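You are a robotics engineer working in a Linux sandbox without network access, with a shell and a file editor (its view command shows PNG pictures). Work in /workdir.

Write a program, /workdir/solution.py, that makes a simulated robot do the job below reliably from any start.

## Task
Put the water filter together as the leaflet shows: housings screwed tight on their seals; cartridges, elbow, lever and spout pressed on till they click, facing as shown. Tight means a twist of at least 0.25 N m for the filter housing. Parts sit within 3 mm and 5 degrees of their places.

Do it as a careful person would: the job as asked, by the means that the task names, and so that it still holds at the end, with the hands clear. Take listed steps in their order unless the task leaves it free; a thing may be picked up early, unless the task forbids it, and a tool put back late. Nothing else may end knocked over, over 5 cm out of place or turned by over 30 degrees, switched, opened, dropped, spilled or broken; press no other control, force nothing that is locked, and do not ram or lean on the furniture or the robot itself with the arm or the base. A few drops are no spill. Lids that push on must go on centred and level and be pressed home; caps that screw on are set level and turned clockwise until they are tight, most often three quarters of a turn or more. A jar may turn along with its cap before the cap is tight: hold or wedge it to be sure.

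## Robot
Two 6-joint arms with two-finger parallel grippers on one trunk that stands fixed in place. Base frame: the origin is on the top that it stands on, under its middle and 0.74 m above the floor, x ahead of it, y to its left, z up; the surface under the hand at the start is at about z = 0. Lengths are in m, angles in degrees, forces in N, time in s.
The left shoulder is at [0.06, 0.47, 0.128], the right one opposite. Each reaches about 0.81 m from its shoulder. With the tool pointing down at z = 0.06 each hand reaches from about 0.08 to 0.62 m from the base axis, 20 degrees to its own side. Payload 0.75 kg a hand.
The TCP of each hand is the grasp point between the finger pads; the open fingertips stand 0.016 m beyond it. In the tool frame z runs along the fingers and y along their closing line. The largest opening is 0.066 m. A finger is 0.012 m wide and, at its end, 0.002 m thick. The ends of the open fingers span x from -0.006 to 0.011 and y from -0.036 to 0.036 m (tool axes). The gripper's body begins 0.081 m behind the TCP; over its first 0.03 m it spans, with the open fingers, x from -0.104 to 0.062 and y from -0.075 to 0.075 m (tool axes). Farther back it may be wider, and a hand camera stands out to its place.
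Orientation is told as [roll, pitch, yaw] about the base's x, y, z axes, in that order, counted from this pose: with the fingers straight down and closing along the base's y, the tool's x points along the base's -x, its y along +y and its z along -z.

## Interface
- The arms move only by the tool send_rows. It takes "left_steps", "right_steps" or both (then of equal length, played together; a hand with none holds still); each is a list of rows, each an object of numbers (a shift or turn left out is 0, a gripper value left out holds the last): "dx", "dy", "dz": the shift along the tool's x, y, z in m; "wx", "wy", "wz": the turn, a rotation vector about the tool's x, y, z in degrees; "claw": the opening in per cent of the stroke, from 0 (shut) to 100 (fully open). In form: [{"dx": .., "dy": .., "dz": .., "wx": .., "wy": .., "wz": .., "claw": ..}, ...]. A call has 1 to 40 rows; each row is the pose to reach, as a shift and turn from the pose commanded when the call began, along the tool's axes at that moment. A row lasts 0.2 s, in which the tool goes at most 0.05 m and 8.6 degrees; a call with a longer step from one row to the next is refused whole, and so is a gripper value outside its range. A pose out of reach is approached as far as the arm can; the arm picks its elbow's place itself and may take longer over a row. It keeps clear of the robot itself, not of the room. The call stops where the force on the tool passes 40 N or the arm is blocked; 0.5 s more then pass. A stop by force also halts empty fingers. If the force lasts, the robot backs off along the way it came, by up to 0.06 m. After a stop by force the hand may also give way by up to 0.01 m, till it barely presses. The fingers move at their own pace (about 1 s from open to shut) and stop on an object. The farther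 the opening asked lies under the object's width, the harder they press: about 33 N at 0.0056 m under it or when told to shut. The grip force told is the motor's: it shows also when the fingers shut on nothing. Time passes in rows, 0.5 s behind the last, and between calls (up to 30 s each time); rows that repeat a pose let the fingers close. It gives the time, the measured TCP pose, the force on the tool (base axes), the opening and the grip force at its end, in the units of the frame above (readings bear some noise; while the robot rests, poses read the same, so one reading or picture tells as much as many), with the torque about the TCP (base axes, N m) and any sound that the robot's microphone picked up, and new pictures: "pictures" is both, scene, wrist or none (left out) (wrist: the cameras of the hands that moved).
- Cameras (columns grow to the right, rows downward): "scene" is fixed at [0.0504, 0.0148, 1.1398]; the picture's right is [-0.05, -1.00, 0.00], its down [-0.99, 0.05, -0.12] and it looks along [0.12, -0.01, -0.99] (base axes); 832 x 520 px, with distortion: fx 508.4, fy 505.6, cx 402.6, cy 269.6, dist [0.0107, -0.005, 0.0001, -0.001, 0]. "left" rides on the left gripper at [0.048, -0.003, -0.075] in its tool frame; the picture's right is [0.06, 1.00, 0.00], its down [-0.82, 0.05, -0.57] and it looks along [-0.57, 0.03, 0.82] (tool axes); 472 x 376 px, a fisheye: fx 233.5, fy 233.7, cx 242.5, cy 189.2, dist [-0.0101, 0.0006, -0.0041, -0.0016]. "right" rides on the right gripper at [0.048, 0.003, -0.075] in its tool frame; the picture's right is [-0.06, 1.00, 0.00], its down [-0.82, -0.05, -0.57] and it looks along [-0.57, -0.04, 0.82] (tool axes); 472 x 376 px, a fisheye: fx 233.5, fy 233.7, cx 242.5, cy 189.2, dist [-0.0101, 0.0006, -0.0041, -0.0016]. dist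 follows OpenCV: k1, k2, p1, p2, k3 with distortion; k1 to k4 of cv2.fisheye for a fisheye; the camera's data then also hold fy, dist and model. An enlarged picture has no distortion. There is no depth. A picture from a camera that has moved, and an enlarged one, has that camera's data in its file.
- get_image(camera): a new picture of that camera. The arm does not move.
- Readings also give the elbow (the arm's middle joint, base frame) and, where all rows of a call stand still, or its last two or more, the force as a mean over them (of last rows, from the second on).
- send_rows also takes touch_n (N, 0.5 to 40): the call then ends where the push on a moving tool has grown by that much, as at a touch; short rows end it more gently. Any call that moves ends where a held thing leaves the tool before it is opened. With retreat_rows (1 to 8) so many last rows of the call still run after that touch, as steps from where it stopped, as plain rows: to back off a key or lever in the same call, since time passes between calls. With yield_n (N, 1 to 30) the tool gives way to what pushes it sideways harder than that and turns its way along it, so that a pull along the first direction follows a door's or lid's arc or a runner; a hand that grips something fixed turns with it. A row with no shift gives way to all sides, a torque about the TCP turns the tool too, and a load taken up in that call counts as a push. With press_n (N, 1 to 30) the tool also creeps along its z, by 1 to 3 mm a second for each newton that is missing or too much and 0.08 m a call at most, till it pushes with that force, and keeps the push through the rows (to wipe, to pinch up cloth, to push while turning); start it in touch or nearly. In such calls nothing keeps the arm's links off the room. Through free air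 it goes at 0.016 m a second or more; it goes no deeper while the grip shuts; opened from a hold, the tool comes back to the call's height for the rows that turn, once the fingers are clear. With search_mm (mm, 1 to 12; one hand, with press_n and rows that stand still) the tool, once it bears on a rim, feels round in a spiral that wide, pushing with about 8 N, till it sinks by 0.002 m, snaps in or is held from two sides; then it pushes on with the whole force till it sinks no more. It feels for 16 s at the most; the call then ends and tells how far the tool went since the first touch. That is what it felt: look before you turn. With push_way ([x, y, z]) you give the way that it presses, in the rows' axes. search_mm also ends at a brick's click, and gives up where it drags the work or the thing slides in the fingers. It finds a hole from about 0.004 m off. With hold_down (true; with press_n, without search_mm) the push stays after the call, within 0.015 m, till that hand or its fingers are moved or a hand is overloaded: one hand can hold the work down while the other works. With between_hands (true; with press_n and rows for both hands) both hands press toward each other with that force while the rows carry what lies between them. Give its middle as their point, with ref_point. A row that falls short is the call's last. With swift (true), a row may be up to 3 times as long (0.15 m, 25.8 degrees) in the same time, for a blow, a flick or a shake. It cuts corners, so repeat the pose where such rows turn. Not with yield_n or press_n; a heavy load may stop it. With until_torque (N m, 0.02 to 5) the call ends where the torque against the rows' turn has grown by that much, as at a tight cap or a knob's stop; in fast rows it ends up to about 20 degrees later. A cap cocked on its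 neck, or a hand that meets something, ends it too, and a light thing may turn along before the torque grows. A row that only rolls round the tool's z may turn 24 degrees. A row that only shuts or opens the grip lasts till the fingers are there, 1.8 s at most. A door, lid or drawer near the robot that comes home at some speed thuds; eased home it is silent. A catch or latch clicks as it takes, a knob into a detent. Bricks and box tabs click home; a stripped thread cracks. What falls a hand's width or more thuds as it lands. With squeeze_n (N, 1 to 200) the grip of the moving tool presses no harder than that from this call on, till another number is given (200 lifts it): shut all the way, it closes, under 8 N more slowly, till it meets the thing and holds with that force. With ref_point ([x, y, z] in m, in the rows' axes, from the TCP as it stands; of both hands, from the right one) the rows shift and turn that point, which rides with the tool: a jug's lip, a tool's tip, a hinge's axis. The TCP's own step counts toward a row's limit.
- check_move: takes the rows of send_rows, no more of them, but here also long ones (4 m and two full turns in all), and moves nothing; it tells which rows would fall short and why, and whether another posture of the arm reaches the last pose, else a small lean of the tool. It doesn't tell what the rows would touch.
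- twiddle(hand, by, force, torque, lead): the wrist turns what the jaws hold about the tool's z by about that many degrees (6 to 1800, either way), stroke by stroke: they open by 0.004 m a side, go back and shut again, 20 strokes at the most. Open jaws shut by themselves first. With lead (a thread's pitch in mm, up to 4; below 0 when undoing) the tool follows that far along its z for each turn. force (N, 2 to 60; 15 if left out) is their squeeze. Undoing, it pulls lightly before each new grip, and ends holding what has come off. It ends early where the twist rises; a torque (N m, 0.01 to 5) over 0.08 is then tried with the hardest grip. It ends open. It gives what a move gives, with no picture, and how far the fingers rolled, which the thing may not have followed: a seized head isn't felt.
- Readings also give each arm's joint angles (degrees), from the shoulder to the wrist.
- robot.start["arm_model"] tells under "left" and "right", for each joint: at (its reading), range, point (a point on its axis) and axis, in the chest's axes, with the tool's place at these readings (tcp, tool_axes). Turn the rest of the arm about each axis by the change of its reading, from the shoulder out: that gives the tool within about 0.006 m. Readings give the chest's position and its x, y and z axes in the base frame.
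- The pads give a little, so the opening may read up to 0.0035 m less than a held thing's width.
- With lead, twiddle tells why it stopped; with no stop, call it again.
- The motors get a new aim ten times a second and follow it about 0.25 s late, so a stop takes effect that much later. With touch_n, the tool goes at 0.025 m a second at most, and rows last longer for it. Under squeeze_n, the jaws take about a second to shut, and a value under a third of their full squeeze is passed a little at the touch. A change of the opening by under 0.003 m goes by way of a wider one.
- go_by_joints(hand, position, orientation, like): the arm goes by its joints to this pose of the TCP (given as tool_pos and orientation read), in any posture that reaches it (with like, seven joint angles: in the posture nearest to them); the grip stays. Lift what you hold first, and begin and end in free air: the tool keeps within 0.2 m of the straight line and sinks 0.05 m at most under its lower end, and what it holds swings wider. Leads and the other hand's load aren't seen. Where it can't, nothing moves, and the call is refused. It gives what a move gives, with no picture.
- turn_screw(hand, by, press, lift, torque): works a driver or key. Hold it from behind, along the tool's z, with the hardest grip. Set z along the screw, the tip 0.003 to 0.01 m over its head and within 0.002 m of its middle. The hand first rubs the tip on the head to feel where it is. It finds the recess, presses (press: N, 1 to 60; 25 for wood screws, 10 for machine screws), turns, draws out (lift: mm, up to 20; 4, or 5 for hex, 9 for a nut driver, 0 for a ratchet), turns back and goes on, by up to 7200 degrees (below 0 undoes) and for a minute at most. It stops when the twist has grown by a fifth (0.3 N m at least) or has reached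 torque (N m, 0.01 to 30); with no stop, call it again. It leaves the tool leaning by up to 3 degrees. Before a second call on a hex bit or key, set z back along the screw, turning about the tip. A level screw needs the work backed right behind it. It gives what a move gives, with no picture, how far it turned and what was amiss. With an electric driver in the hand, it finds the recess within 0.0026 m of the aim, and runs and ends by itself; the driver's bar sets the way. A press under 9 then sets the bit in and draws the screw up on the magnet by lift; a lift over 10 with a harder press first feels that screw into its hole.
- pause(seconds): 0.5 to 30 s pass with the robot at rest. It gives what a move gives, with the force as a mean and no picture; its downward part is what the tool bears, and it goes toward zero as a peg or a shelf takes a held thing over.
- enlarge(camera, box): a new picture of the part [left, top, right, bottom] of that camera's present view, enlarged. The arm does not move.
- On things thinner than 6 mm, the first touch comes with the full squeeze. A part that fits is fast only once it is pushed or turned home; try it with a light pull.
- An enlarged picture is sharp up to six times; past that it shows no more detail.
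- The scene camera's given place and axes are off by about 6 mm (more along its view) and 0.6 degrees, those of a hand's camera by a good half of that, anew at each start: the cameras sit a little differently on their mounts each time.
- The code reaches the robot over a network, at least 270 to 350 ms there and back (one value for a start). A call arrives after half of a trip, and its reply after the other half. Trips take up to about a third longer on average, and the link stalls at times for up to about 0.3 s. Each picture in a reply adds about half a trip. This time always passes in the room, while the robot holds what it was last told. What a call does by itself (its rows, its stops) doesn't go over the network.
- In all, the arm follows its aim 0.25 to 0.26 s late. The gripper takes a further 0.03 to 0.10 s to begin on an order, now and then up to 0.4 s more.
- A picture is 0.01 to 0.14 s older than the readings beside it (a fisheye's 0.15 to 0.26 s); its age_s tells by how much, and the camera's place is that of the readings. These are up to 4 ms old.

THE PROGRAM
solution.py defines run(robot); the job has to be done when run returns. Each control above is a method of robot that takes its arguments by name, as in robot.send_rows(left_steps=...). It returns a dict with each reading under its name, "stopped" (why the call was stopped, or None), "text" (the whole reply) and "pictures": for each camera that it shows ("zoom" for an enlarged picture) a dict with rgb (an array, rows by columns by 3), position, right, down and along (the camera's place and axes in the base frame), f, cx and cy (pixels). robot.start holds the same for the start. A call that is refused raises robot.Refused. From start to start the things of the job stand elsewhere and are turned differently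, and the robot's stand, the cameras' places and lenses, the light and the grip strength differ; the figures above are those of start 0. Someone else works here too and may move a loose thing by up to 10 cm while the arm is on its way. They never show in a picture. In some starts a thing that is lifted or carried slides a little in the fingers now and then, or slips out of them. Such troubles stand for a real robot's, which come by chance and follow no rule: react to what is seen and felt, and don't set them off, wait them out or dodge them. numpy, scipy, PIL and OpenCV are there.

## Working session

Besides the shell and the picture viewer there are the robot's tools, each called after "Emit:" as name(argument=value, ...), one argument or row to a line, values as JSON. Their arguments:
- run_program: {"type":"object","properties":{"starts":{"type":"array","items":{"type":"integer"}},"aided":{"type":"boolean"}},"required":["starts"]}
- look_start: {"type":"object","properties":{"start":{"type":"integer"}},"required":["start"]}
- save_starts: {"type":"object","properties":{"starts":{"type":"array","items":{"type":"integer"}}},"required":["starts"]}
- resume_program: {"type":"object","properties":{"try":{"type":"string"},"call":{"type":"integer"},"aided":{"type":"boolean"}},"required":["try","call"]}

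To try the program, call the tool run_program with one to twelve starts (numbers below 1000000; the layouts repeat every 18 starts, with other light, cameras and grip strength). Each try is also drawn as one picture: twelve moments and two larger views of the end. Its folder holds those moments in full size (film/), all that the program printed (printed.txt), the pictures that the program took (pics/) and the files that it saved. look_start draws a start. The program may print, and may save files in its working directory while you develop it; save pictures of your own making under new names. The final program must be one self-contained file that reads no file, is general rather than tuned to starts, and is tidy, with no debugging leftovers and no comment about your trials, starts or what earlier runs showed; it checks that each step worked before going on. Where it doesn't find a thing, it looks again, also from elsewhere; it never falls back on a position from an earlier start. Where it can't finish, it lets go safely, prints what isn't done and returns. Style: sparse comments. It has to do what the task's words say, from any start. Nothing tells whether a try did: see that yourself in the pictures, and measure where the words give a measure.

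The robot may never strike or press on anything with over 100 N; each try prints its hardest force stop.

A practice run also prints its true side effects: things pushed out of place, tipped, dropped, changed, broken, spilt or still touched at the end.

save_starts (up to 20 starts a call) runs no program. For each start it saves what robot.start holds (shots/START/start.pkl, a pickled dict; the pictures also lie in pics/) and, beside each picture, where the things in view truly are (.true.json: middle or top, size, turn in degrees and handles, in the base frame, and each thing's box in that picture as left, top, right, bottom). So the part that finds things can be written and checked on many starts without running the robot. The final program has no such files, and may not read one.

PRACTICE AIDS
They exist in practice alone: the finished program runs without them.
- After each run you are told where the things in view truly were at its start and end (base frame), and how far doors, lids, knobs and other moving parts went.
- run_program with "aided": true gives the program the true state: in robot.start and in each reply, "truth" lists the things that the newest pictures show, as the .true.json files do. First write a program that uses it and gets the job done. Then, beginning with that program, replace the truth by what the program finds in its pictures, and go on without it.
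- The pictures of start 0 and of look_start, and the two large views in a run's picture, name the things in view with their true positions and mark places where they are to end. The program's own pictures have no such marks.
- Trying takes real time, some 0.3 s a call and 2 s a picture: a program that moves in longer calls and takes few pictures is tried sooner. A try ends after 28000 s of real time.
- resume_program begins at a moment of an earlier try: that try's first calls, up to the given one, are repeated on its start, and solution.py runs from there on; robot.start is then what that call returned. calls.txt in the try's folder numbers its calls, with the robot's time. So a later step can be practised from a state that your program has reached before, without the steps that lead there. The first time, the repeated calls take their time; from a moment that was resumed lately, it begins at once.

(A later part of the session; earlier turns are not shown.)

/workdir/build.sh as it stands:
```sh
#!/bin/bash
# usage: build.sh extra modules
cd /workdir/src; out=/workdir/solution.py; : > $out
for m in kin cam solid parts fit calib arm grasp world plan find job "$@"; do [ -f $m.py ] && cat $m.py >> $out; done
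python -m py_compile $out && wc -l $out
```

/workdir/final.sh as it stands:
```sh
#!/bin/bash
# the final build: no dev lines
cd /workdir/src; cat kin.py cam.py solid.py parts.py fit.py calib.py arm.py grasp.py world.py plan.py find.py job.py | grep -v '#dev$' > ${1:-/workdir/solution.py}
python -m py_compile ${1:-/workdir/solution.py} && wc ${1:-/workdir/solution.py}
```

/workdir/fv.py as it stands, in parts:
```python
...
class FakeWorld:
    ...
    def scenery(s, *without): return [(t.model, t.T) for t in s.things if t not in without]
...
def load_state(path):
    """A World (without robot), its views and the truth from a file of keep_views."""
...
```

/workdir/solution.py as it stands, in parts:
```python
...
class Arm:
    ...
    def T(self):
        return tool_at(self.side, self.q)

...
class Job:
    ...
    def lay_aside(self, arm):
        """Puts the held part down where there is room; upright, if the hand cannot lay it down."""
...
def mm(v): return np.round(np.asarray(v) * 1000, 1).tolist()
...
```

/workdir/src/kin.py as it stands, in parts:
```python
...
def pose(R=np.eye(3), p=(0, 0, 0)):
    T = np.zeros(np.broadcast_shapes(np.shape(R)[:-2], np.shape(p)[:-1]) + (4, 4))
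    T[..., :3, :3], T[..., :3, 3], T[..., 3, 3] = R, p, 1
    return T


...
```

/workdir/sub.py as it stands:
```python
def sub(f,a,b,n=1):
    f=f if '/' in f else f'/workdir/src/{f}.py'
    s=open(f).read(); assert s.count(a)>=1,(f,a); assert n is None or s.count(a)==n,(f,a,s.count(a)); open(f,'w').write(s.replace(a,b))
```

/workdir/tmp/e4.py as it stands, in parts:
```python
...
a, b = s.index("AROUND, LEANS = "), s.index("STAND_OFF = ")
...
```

```bash
cd /workdir && cat src/grasp.py src/parts.py src/arm.py
```

```text
# ---- Grasps

class Grasps:
    """Tool poses in a part's frame. Those in one row differ only by a turn that the part's shape hides.

    A set is: the pinched point, how far ahead of the TCP it lies, the width there (all in mm),
    the hand's azimuths and leans about that point, a cost, and the turn of their axes if they are not the part's.
    ROUGH grasps open less widely, and only serve to get a part out of a tight place."""

    def __init__(self, kind, *sets):
        self.kind, rows = kind, []
        for point, depth, width, azimuths, leans, cost, *turn in sets:
            point, R = np.array(point) / 1000, (turn or [np.eye(3)])[0] @ rz(np.array(azimuths))
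            for lean in leans:
                G = pose(R @ ry(-lean) @ DOWN, R @ point if kind in ROUND else point)
                G = G @ pose(p=(-0.0025, 0, -depth / 1000))
                rows += [(g, point, width / 1000, cost) for g in ([G] if kind in ROUND else G[:, None])]
        self.G, self.point, self.width, self.cost = (np.array(column) for column in zip(*rows))
        self.rough = self.cost == ROUGH
        self.opening = np.minimum(self.width + np.where(self.rough, 0.01, 0.022), STROKE)


def both_ways(*leans):
    return sorted({*leans, *(-lean for lean in leans)})


ROUND = ('seal', *TUBES)
AROUND, LEANS = range(0, 360, 15), (-90, -75, -60, -45, -30, -15, 0, 12, 24, 36, 48, 60, 75, 90)
EITHER_SIDE, ACROSS, ROUGH = (*both_ways(0, 20, 40, 140, 160), 180), both_ways(50, 70, 90, 110, 130), 4
CARTRIDGE = (((0, 0, 82), 4, 38, AROUND, LEANS, 0),
             ((0, 0, 58), 0, 38, AROUND, both_ways(45, 60, 75, 90), 0.2),
             ((0, 0, 25), 10, 38, AROUND, ACROSS, ROUGH),
             ((0, 0, 75), 10, 38, AROUND, ACROSS, ROUGH))
GRASPS = {grasps.kind: grasps for grasps in (
    Grasps('seal',
           ((0, 0, 1.75), 11.5, 59, AROUND, (-32, -20, 0, 12, 24, 36), 0),
           ((0, 0, 1.75), 14.6, 59, AROUND, [0], 1),
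           ((0, 0, 1.75), 15.6, 59, AROUND, [12], 1.5),
           ((0, 27.6, 1.75), 15.6, 4, AROUND, both_ways(0, 12, 24), ROUGH)),
    Grasps('elbow',
           ((-9, 0, 32), 12, 34, (90, 270), both_ways(0, 20, 30, 38, 45, 52, 60, 70, 80, 90, 105, 120), 0.1),
           ((-1, 0, 31), 9, 16, (0, 180), both_ways(0, 15, 30, 45), 0),
           ((-16, 0, 32), 12.5, 15, (0, 180), EITHER_SIDE, 2, rx(90)),
           ((0, 0, 21), 14, 42, (0, 180), EITHER_SIDE, 2.5, rx(90)),
           ((0, 0, 17), 13, 16, range(0, 360, 30), both_ways(75, 105), 3),
           ((-16, 0, 32), 13, 15, (0, 180), EITHER_SIDE, ROUGH, rx(90)),
           ((0, 0, 8), 13, 8, (90, 270), ACROSS, ROUGH)),
    Grasps('lever',
           ((0, 0, 14), 8, 22, [a for a in AROUND if abs(a % 180 - 90) < 35], LEANS[3:-3], 0),
           ((0, -14.5, 15), 11.5, 51, (-10, 10, 170, 190), both_ways(0, 30, 45, 60, 90, 120, 135, 150), 1.5),
           ((0, 0, 11.5), 13, 22, (90, 270), EITHER_SIDE, ROUGH),
           ((0, -28, 15), 13, 7.4, (90, 270), EITHER_SIDE, ROUGH),
           ((0, 0, 11.5), 12, 23, (0, 180), ACROSS, ROUGH, rx(90)),
           ((0, -26, 15), 14, 13.4, (0, 180), ACROSS, ROUGH, rx(90))),
    Grasps('sediment', *CARTRIDGE),
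    Grasps('carbon', *CARTRIDGE),
    Grasps('housing',
           ((0, 0, 139), 10.5, 39.4, AROUND, LEANS[2:-2], 1.5),
           ((0, 0, 102), 4, 56, AROUND, LEANS, 0),
           ((0, 0, 50), 9, 56, AROUND, ACROSS, ROUGH)),
    Grasps('spout',
           ((0, 0, 112), 6, 10, (255, 270, 285), (0, 12, 24, 36), 0),
           ((0, 0, 112), 6, 10, (75, 90, 105), (0, 12, 24, 36), 0.8),  # the bend hides the foot from the camera
           ((0, 0, 112), 6, 10, both_ways(*range(15, 166, 15)), (0, 12, 24, 36), 1.4),
           ((0, 0, 112), 6, 10, AROUND, (-30, -15), 2.4),
           ((0, 0, 75), 6, 10, AROUND, (45, 60, 75, 90), 0.5),
           ((0, 0, 75), 6, 10, AROUND, (-45, -60, -75, -90), 1.5),
           ((0, 0, 75), 12, 10, EITHER_SIDE, both_ways(45, 60, 75, 90), 2),
           ((0, 0, 30), 11, 21, (0, 180), ACROSS, ROUGH),
           ((0, 0, 115), 13.5, 10, (0, 180), ACROSS, ROUGH)),
)}
STAND_OFF = 0.075


def grasp_costs(side, T, grasps, rise, scene, rough):
    """For a part at T: each grasp's cost, and its postures (at the part, risen, half risen, backed off, half so)."""
    at = T @ grasps.G
    tools = [at, raised(at, rise), raised(at, rise / 2), backed(at, STAND_OFF), backed(at, STAND_OFF / 2)]
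    q = postures(side, np.stack(tools, -3))
    swing = np.abs(q - q[..., :1, :]).max((-1, -2))
    cost = strain(q).max(-1) + 2 * ramp(np.abs(q[..., 4]).min(-1), 0.5, 0) ** 2 + ramp(swing, 0.5, 1.2) ** 2
    cost += 0.5 * (angle_between(at[..., :3, 2], -Z) / 60) ** 2 + 0.15 * (at[..., 2, 0] < -0.1)
    rolled = np.abs(at[..., 2, 1]) > np.where(grasps.rough, 0.55 if rough else -1, 0.33)[:, None]
    cost = np.where((swing < 1.2) & (at[..., 2, 2] < 0.05) & ~rolled, cost, np.inf)
    cost, q = cost.min(0), np.where((cost[1] < cost[0])[..., None, None], q[1], q[0])
    for opening in set(grasps.opening):
        balls, part = hand_balls(opening), [(MODELS[grasps.kind], T)]
        tips = balls[:, 3] < 0.004
        for stops, spheres, things, wanted, least in (
                ([0], balls[~tips], scene, 0.015, 0), ([0], balls[tips], scene, 0.002, -0.002),
                ([1, 2, 3, 4], balls, scene, 0.015, 0), ([0, 4], balls, part, 0.002, 0)):
            left = np.isfinite(cost) & (grasps.opening == opening)[:, None]
            if left.any():
                free = clearance(side, q[left][:, stops], spheres, things, wanted).min(1)
                cost[left] += np.where(free > least, 1.5 * (1 - free / wanted) ** 2 + 4 * (free < 0), np.inf)
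    return cost, q


def base_model():
    necks = [solid for x in (-50, 50) for solid in (turned([(24.7, 32), (24.7, 46), (23, 48)], 'white top', (x, 30, 0)),
                                                    turned([(4.7, 48), (4.7, 58), (3.7, 60)], 'blue', (x, 30, 0)))]
    top = [(sx * (104 + r * np.cos(a)), sy * (69 + r * np.sin(a)), z) for sx in (-1, 1) for sy in (-1, 1)
           for a in np.radians([0, 30, 60, 90]) for r, z in ((0.1, 32), (2, 31.65), (3.9, 30.6), (5.2, 29))]
    return Model(Solid(top, 'white top'), block([-110, -75, 10.5], [110, 75, 31.9], 'white', 6), *necks,
                 turned([(9.6, 32), (9.6, 48)], 'blue', (-72, -47, 0)),
                 turned([(11, 32), (11, 48)], None, (0, -47, 0)),
                 turned([(10, 32), (10, 38)], None, (72, -47, 0)),
                 turned([(3.3, 38), (3.3, 48), (2.1, 50)], 'brass', (72, -47, 0)))


def cartridge_model(colour):
    return Model(turned([(19, 0), (19, 13.5)], colour), turned([(18.6, 13.5), (18.6, 94)], colour),
                 turned([(19, 94), (19, 98.7), (17.7, 100)], colour))


def spout_model():
    ring = rz(np.arange(0, 360, 30)) @ [5.05, 0, 0]
    bend = [(ring + [0, 30, 0]) @ rx(a).T + [0, -30, 130] for a in range(0, 181, 18)]
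    return Model(turned([(5, 0), (6, 1.5), (6, 14)], 'chrome'), turned([(10.5, 14), (10.5, 42), (6.5, 50)], 'chrome'),
                 *swept([ring + [0, 0, 50], *bend, bend[-1] - [0, 0, 17]], 'chrome'))


def tray_model():
    rim = [np.array([[r, 0, z] for r in (12, 16) for z in (0, 10)]) @ rz(a + b).T + rz(a) @ [119, 119, 0]
           for a in range(0, 360, 90) for b in (0, 45, 90)]
    return Model(block([-128, -128, 0], [128, 128, 4], 'grey'), *swept(rim + rim[:1], 'grey'))


@lru_cache(8)
def hand_model(width):
    solids = [block([-27, -77, -112], [27, 77, -81]), block([-28, -25, -230], [28, 25, -112]),
              block([-104, -25, -160], [-25, 25, -108])]
    for s in (-1, 1):
        tip = [(x, y, 16) for x in (-2, 8.4) for y in (0, 0.5)]
        middle = [(x, y, -30) for x in (-15.7, 18.2) for y in (3.2, 18.8)]
        root = [(x, y, z) for x, z in ((-24, -50), (-24, -81), (33, -45), (33, -81)) for y in (3.2, 28)]
        solids += [Solid((np.array(corners) + [0, 500 * width, 0]) * [1, s, 1], colour)
                   for corners, colour in ((tip + middle, 'black'), (middle + root, None))]
    return Model(*solids)


MODELS = {
    'base': base_model(),
    'seal': Model(*swept([np.array([[r, 0, z] for r in (25.55, 29.6) for z in (0, 3.5)]) @ rz(a).T
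                          for a in range(0, 361, 15)], 'red')),
    'elbow': Model(turned([(3.1, 0), (4, 1.3), (4, 14)], 'ivory'), turned([(8, 14), (8, 38), (5, 42)], 'ivory'),
                   turned([(7.5, 0), (7.5, 22)], 'ivory', (0, 0, 32), ry(-90)),
                   turned([(6, 22), (6, 26)], 'blue', (0, 0, 32), ry(-90))),
    'lever': Model(turned([(11, 0), (11, 21), (9.5, 23)], 'glossy'),
                   block([-3.7, -40, 8.6], [3.7, -5, 22], 'glossy', 1.2)),
    'sediment': cartridge_model('ivory'),
    'carbon': cartridge_model('black'),
    'housing': Model(turned([(29, 0), (29, 16)], 'glossy'), turned([(28, 16), (28, 122)]),
                     turned([(28.9, 122), (28.9, 125.5), (25.5, 129)], 'blue'),
                     turned([(19.7, 129), (19.7, 142), (17.7, 144)], 'blue')),
    'spout': spout_model(),
    'tray': tray_model(),
    'rails': Model(*[block([x - 5, -112, 4], [x + 5, -38, 13], 'grey') for x in (-71, -39, 39, 71)],
                   turned([(10, 4), (10, 20)], 'grey', (0, 96, 0))),
    'leaflet': Model(Solid([(x, y, z) for x in (-210, 210) for y, z in ((-97.5, 0), (-97.5, 2), (54, 262), (54, 264))],
                           'white'),
                     Solid([(x, y, z) for x in (-180, 180) for y, z in ((-90, 0), (56, 255), (97, 0))])),
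}


def resting(kind, *turns):
    return [pose(R, -(MODELS[kind].corners @ R.T)[:, 2].min() * Z) for R in turns]


# The ways in which a thing usually rests, in which it may lie after a fall, and in which it may lean on something.
TUBES = ('sediment', 'carbon', 'housing')
RESTS = {kind: [pose()] for kind in MODELS} | {
    'elbow': resting('elbow', rx(90), rx(-90)),
    'lever': resting('lever', np.eye(3), rx(10) @ ry(90), rx(10) @ ry(-90)),
    'spout': resting('spout', ry(92) @ rz(-2), ry(-92) @ rz(2))}
FALLEN = {kind: resting(kind, rx(90)) for kind in TUBES} | {
    'lever': resting('lever', rx(180)), 'seal': [], 'elbow': [], 'spout': []}
LEANING = {kind: resting(kind, rx(65), rx(115)) for kind in TUBES} | {
    'seal': resting('seal', rx(25), rx(50)), 'spout': resting('spout', rx(2)), 'elbow': [], 'lever': []}
BASE_MARKS = np.array([(x, y, 0.033) for x in (-0.105, 0, 0.105) for y in (-0.07, 0, 0.07) if x or y])
FOREARM = Model(block([-28, -28, -40], [28, 28, 330]))
UPPER_ARM = Model(Solid([(x + a, y, z) for a, z in ((0, -40), (40, 330)) for x in (-35, 45) for y in (-50, 50)]))
ROBOT_STAND = Model(turned([(55, 0), (55, 25)]), turned([(25, 0), (25, 1100)]),
                    *[solid for y in (-470, 470) for solid in (turned([(125, 0), (125, 22)], None, (60, y, 0)),
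                                                               turned([(70, 0), (70, 160)], None, (60, y, 0)))])


# ---- Moving an arm

class Trouble(Exception):
    """A step did not go as it should."""


MISHAPS = Trouble, ValueError  # the latter from a fit that has nothing to work on


def hand_balls(width):
    """Spheres (x, y, z, radius) that hold the gripper, in the tool's frame."""
    balls = [(x, y, -97, 24) for x in (-11, 11) for y in (-63, -32, 0, 32, 63)] + [(54, 0, -82, 24)]
    balls += [(0, 0, z, 38) for z in (-130, -165, -200)] + [(x, 0, -134, 38) for x in (-50, -82)]
    for s in (-1, 1):
        balls += [(x, s * (500 * width + 16), z, 15) for x in (-11, 4, 20) for z in (-46, -66)]
        for z in (14.5, 11, 6, 0, -8, -18, -29):
            t = (16 - z) / 46
            r = max(1.5, 0.6 + 8.4 * t)
            balls += [(x, s * (500 * width + 0.7 + 10.5 * t), z, r)
                      for x in np.linspace(-2 - 13.7 * t + 0.7 * r, 8.4 + 9.8 * t - 0.7 * r, 3)]
    return np.array(balls) / 1000


def skin_balls(model, T):
    """Small spheres all over a model."""
    p = np.vstack([s.a + t * (s.b - s.a) for s in model.solids for t in np.linspace(0, 1, 12)])
    p = p[np.unique(np.floor(p / (0.25 * model.radius)), axis=0, return_index=True)[1]]
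    return np.c_[apply(T, p), np.full(len(p), 0.002)]


ARM_BALLS = {1: np.array([(0.2 * z, 0, z, 0.05) for z in (0.18, 0.24, 0.3)]),
             2: np.array([(0, 0, z, 0.038) for z in np.arange(0.05, 0.27, 0.045)])}


def clearance(side, q, balls, scene, cap=0.03):
    """The least distance, up to cap, from the arm at each posture to the scene."""
    frames, parts = chain(side, q.reshape(-1, 6)), {**ARM_BALLS, 5: balls}
    centres = np.concatenate([b[:, :3] @ np.swapaxes(frames[k][:, :3, :3], 1, 2) + frames[k][:, None, :3, 3]
                              for k, b in parts.items()], 1)
    radii = np.tile(np.concatenate([b[:, 3] for b in parts.values()]), len(centres))
    free = distances(centres.reshape(-1, 3), scene, radii + cap) - radii
    return free.reshape(centres.shape[:2]).min(1).reshape(q.shape[:-1])


def between(a, b):
    return np.linspace(a, b, int(np.abs((b - a) * [1, 1, 1, 0.4, 0.5, 0.3]).sum() / 0.035) + 2)


def route(side, start, goal, balls, scene):
    """Joint angles along a short way with room to spare, found on a lazily checked roadmap."""
    rng, ends = np.random.default_rng(0), tool_at(side, np.array([start, goal]))
    least = np.minimum(clearance(side, np.array([start, goal]), balls, scene) - 0.003, 0.006)
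    for count in (30, 160):
        mixed = start + rng.uniform(0, 1, (count, 1)) * (goal - start)
        T = pose(p=rng.uniform([-0.15, -0.12, 0], [0.08, 0.12, 0.22], (count, 3))) @ tool_at(side, mixed)
        lifts = [posture_near(side, pose(p=h * (Z + inward * unit(SHOULDER[side] - E[:3, 3]))) @ E, q)
                 for q, E in zip((start, goal), ends) for h in (0.04, 0.09, 0.16) for inward in (0, 0.7)]
        tucked = mixed[::3].copy()
        tucked[:, 1:3] = rng.uniform([-0.7, 1], [0, 1.6], (len(tucked), 2))
        nodes = np.vstack([lifts, posture_near(side, T, mixed), tucked])
        nodes = nodes[np.isfinite(strain(nodes))]
        nodes = np.vstack([start, goal, nodes[clearance(side, nodes, balls, scene) > 0.015]])
        cost = np.linalg.norm((nodes[:, None] - nodes) * [1, 1, 1, 0.5, 0.6, 0.4], axis=2) + 0.08
        checked = np.zeros(cost.shape, bool)
        for _ in range(4 * count):
            total, before = dijkstra(cost, indices=1, return_predecessors=True)
            if total[0] > 100:
                break
            order = [0]
            while order[-1] != 1:
                order.append(before[order[-1]])
            legs = list(zip(order, order[1:]))
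            if all(checked[leg] for leg in legs):
                return np.vstack([between(nodes[i], nodes[j]) for i, j in legs])
            for i, j in legs:
                if not checked[i, j]:
                    way = between(nodes[i], nodes[j])
                    free = clearance(side, way, balls, scene)
                    need = min(least[0] if 0 in (i, j) else 1, least[1] if 1 in (i, j) else 1, 0.006)
                    beyond = np.isinf(strain(way))
                    blocked = free.min() < need or beyond.any() and not beyond[[0, -1]].any()
                    cost[i, j] = cost[j, i] = cost[i, j] + 0.5 * np.sum(ramp(free, 0.03, 0) ** 2) + 1000 * blocked
                    checked[i, j] = checked[j, i] = True
    raise Trouble('the %s arm has no free way' % side)


STIFFNESS = np.array([165, 230, 300, 59, 130, 17])
BEARING = 14  # N upward, more than the joints' friction feigns


class Arm:
    """Moves one arm in true coordinates, allowing for its joints' zeros, sag and friction."""

    def __init__(self, world, side):
        self.world, self.side = world, side
        self.held = self.grip = self.row = None
        self.aim, self.loaded = self.reading.q, False

    @property
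    def reading(self):
        return self.world.readings[self.side]

    @property
    def q(self):
        return self.reading.q + self.world.calibration.zeros(self.side)

    @property
    def T(self):
        return tool_at(self.side, self.q)

    @property
    def rubbing(self):
        """Where each joint stands within its dead band, from -1 to 1."""
        sag, friction = self.sag_and_friction(self.q)
        return np.clip((self.aim - self.reading.q - sag) / friction, -1, 1)

    @property
    def pinch(self):
        """The pinched point in the held part's frame."""
        return GRASPS[self.held.kind].point[self.row]

    def balls(self):
        hand = hand_balls(self.reading.width)
        return np.vstack([hand, skin_balls(self.held.model, self.grip)]) if self.held else hand

    def body(self):
        frames = chain(self.side, self.q)
        return [(hand_model(round(self.reading.width, 4)), frames[5]), (FOREARM, frames[2]), (UPPER_ARM, frames[1])]

    def sag_and_friction(self, q):
        reach = np.linalg.norm((chain(self.side, q)[4][..., :3, 3] - SHOULDER[self.side])[..., :2], axis=-1)[..., None]
        return (np.radians([0.02, 0.05, -0.3, 0, 0, 0] + reach * [0, -2.9, 0, 0, 0, 0]),
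                np.radians([0.12, 0.52, 0.3, 0.06, 0.17, 0.2] + reach * [0, 1.1, 0, 0, 0, 0]))

    def send(self, rows, **options):
        reply = self.world.call('send_rows', **{self.side + '_steps': rows}, **options)
        if reply['stopped']:
            self.aim, self.loaded = self.reading.q, False
        for arm in self.world.arms.values():
            gone = arm is self and 'left the tool' in str(reply['stopped'])
            if arm.held and (gone or arm.reading.width < GRASPS[arm.held.kind].width[arm.row] - 0.007):
                thing, arm.held = arm.held, None
                if thing.seat is None:
                    self.world.things.remove(thing)
                self.world.spot = arm.T[:3, 3]
                raise Trouble('the %s slipped out of the fingers' % thing.kind)
        if reply['stopped'] and not ('until_torque' in options and 'torque' in reply['stopped']):
            raise Trouble('the %s arm was %s' % (self.side, reply['stopped']))
        return reply

    def give(self, q, force):
        """How far the joints yield when the tool presses down with a force."""
        return -force * jacobian(self.side, q, tool_at(self.side, q)[:3, 3])[2] / STIFFNESS if force else np.zeros(6)

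    def follow(self, path, speed=1.0, push=0.0, **options):
        """Moves through joint angles, pressing down with a force."""
        if np.isnan(path).any():
            raise Trouble('out of the %s arm\'s reach' % self.side)
        sag, friction = self.sag_and_friction(np.vstack([self.q, path]))
        if not self.loaded:
            slack = friction[0] + np.radians(0.3)
            self.aim = self.reading.q + np.clip(self.aim - self.reading.q, sag[0] - slack, sag[0] + slack)
        rubbing, aims = self.rubbing, [self.aim]
        for q, step, droop, drag in zip(path, np.diff(np.vstack([self.q, path]), axis=0), sag[1:], friction[1:]):
            give = self.give(q, push)
            rubbing = np.where(np.abs(step) > 3e-4, np.sign(step), rubbing)
            rubbing = np.where((np.abs(give) > 0.05 * drag) & (np.abs(step) < 0.004), np.sign(give), rubbing)
            aims.append(q - self.world.calibration.zeros(self.side) + droop + drag * rubbing + give)
        self.loaded = push > 0
        return self.drive(np.vstack([between(a, b) for a, b in zip(aims, aims[1:])]), speed, **options)

    def drive(self, aims, speed, **options):
        T = tool_at(self.side, aims)
        D = inv(T[:-1]) @ T[1:]
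        shift, turn = np.linalg.norm(D[:, :3, 3], axis=1), np.linalg.norm(rotvec(D[:, :3, :3]), axis=1)
        effort = np.max([shift / 0.035, turn / 0.125, np.abs(np.diff(aims, axis=0)).max(1) / 0.16], 0) / speed
        done = np.r_[0, np.cumsum(effort + 1e-9)]
        parts = np.linspace(0, done[-1], int(done[-1] / 36) + 2)
        for begin, end in zip(parts, parts[1:]):
            count = int(end - begin + min(3, 2 + end - begin))
            pace = np.minimum(3, np.minimum(np.arange(count) + 1, count - np.arange(count)))
            at = begin + (end - begin) * np.r_[0, np.cumsum(pace), pace.sum()] / pace.sum()
            q = np.stack([np.interp(at, done, joint) for joint in aims.T], 1)
            T, self.aim = tool_at(self.side, q), q[-1]
            rows = [np.r_[D[:3, 3], np.degrees(rotvec(D[:3, :3]))].tolist() for D in inv(T[0]) @ T[1:]]
            reply = self.send([dict(zip(('dx', 'dy', 'dz', 'wx', 'wy', 'wz'), row)) for row in rows], **options)
            if reply['stopped']:
                break
        return reply

    def slide(self, T, speed=0.5, push=0.0):
        self.follow(straight(self.side, self.q, T)[1:], speed, push)

    def swing(self, start, pivot, angles, sink=0.0, **options):
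        """Turns a tool pose about an upright axis from one angle to another, going down by sink for each degree."""
        path = [self.q]
        for a in np.linspace(*angles, int(abs(angles[1] - angles[0]) / 4) + 2)[1:]:
            T = nudged(start, np.r_[0, 0, a * sink, 0, 0, np.radians(a)], pivot)
            path.append(posture_near(self.side, T, path[-1]))
        return self.follow(np.array(path[1:]), **options)

    def travel(self, q):
        self.follow(route(self.side, self.q, q, self.balls(), self.world.obstacles(self)), 0.7 if self.held else 1.0)

    def trim(self, T, about=None, within=0.0009, tries=4):
        """Corrects the last millimetres with the joints that follow best, but not into something below."""
        about = T[:3, 3] if about is None else about
        weight = np.array([1, 1, 0.5, 0.04, 0.04, 0.04])
        for left in range(tries, -1, -1):
            if self.reading.bearing > BEARING:
                T, self.loaded = raised(T, max(0, gap(self.T, T, about)[2]) + 0.0005), True
                self.slide(T, 0.3)
            miss = weight * gap(self.T, T, about)
            if np.linalg.norm(miss) < within or not left:
                return
            J = weight[:, None] * jacobian(self.side, self.q, about)
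            step = -np.linalg.solve(J.T @ J + 1e-5 * np.eye(6), J.T @ miss)
            stiff = np.where(step * self.rubbing < 0, [0.02, 0.25, 0.06, 0.01, 0.015, 0.005], 0.005)
            step = -np.linalg.solve(J.T @ J + np.diag(stiff ** 2), J.T @ miss)
            _, friction = self.sag_and_friction(self.q)
            step += friction * (np.sign(step) - self.rubbing) * ramp(np.abs(step), 0.2 * friction, 0.6 * friction)
            self.drive(np.array([self.aim, self.aim + 0.85 * step]), 0.5)

    def claw(self, width):
        self.send([{'claw': float(np.clip(100 * width / STROKE, 0, 100))}])
```

```bash
cd /workdir && python - <<'EOF'
from sub import sub
sub('job', "for rests in (None, [pose()]):", "for rests in (None, [pose()], [pose(p=0.005 * Z)]):")
sub('job', '"""Puts the held part down where there is room; upright, if the hand cannot lay it down."""', '"""Puts the held part down where there is room: as it usually rests, else upright, else from just above."""')
EOF
./build.sh devlib exp && cat dev.py | head -20; ls runs/032_start3/*.pkl
```

```text
2255 /workdir/solution.py
import json, pickle, glob, sys, os, time
ALL = 'kin cam solid parts fit calib arm grasp world plan find job'
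for f in os.environ.get('MODS', ALL).split():
    if os.path.exists(f'/workdir/src/{f}.py'): exec(compile(open(f'/workdir/src/{f}.py').read(), f'/workdir/src/{f}.py', 'exec'))
exec(open('/workdir/src/devlib.py').read())
def shot(i): return pickle.load(open(f'/workdir/shots/{i}/start.pkl', 'rb'))
def truth(i):
    th = {}
    for c in ['scene', 'left', 'right']:
        for t in json.load(open(f'/workdir/shots/{i}/pics/000_{c}.true.json'))['things']:
            th[(t['name'], tuple(t['centre']))] = t
    return list(th.values())
def load_log(d):
    out = []
    with open(f'/workdir/runs/{d}/log.pkl', 'rb') as f:
        while True:
            try: out.append(pickle.load(f))
            except Exception: return out
def load_pic(d, p):
    return dict(p, rgb=cv2.imread(f'/workdir/runs/{d}/' + p['file'])[..., ::-1].copy())
runs/032_start3/check0079.pkl
runs/032_start3/hand0059.pkl
runs/032_start3/hand0068.pkl
runs/032_start3/log.pkl
runs/032_start3/state0040.pkl
runs/032_start3/state0045.pkl
runs/032_start3/state0050.pkl
runs/032_start3/state0052.pkl
```

```bash
cd /workdir && cat > t47.py <<'EOF'
from fv import *
import dev
w, views, e = load_state('runs/032_start3/state0052.pkl')
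arm = next(a for a in w.arms.values() if a.held)
job = Job(w)
job.put_down = lambda arm, move: print('put', mm(move.end.T[:3, 3]), round(move.cost, 2))
w.scenery()
t = time.time(); job.lay_aside(arm); print(time.time() - t)
EOF
python t47.py && ./final.sh && python unused.py solution.py; awk 'length>120' solution.py | wc -l; grep -nE 'note\(|snap\(|truth|keep_views|dev_|#dev|open\(|pickle' solution.py; md5sum solution.py; cp solution.py old/final_033.py; cp -r src old/src_033
```

```text
put [138.0, 54.1, 5.0] -3.6
22.601358652114868
  2131  13469 106382 /workdir/solution.py
once run
dislike unused {'q'}
dislike unused {'eyes'}
dislike unused {'q'}
undefined {'refusal', 'trouble'}
attrs never read set()
0
724a46d6385743c7aeeaff766c51c0e0  solution.py
```

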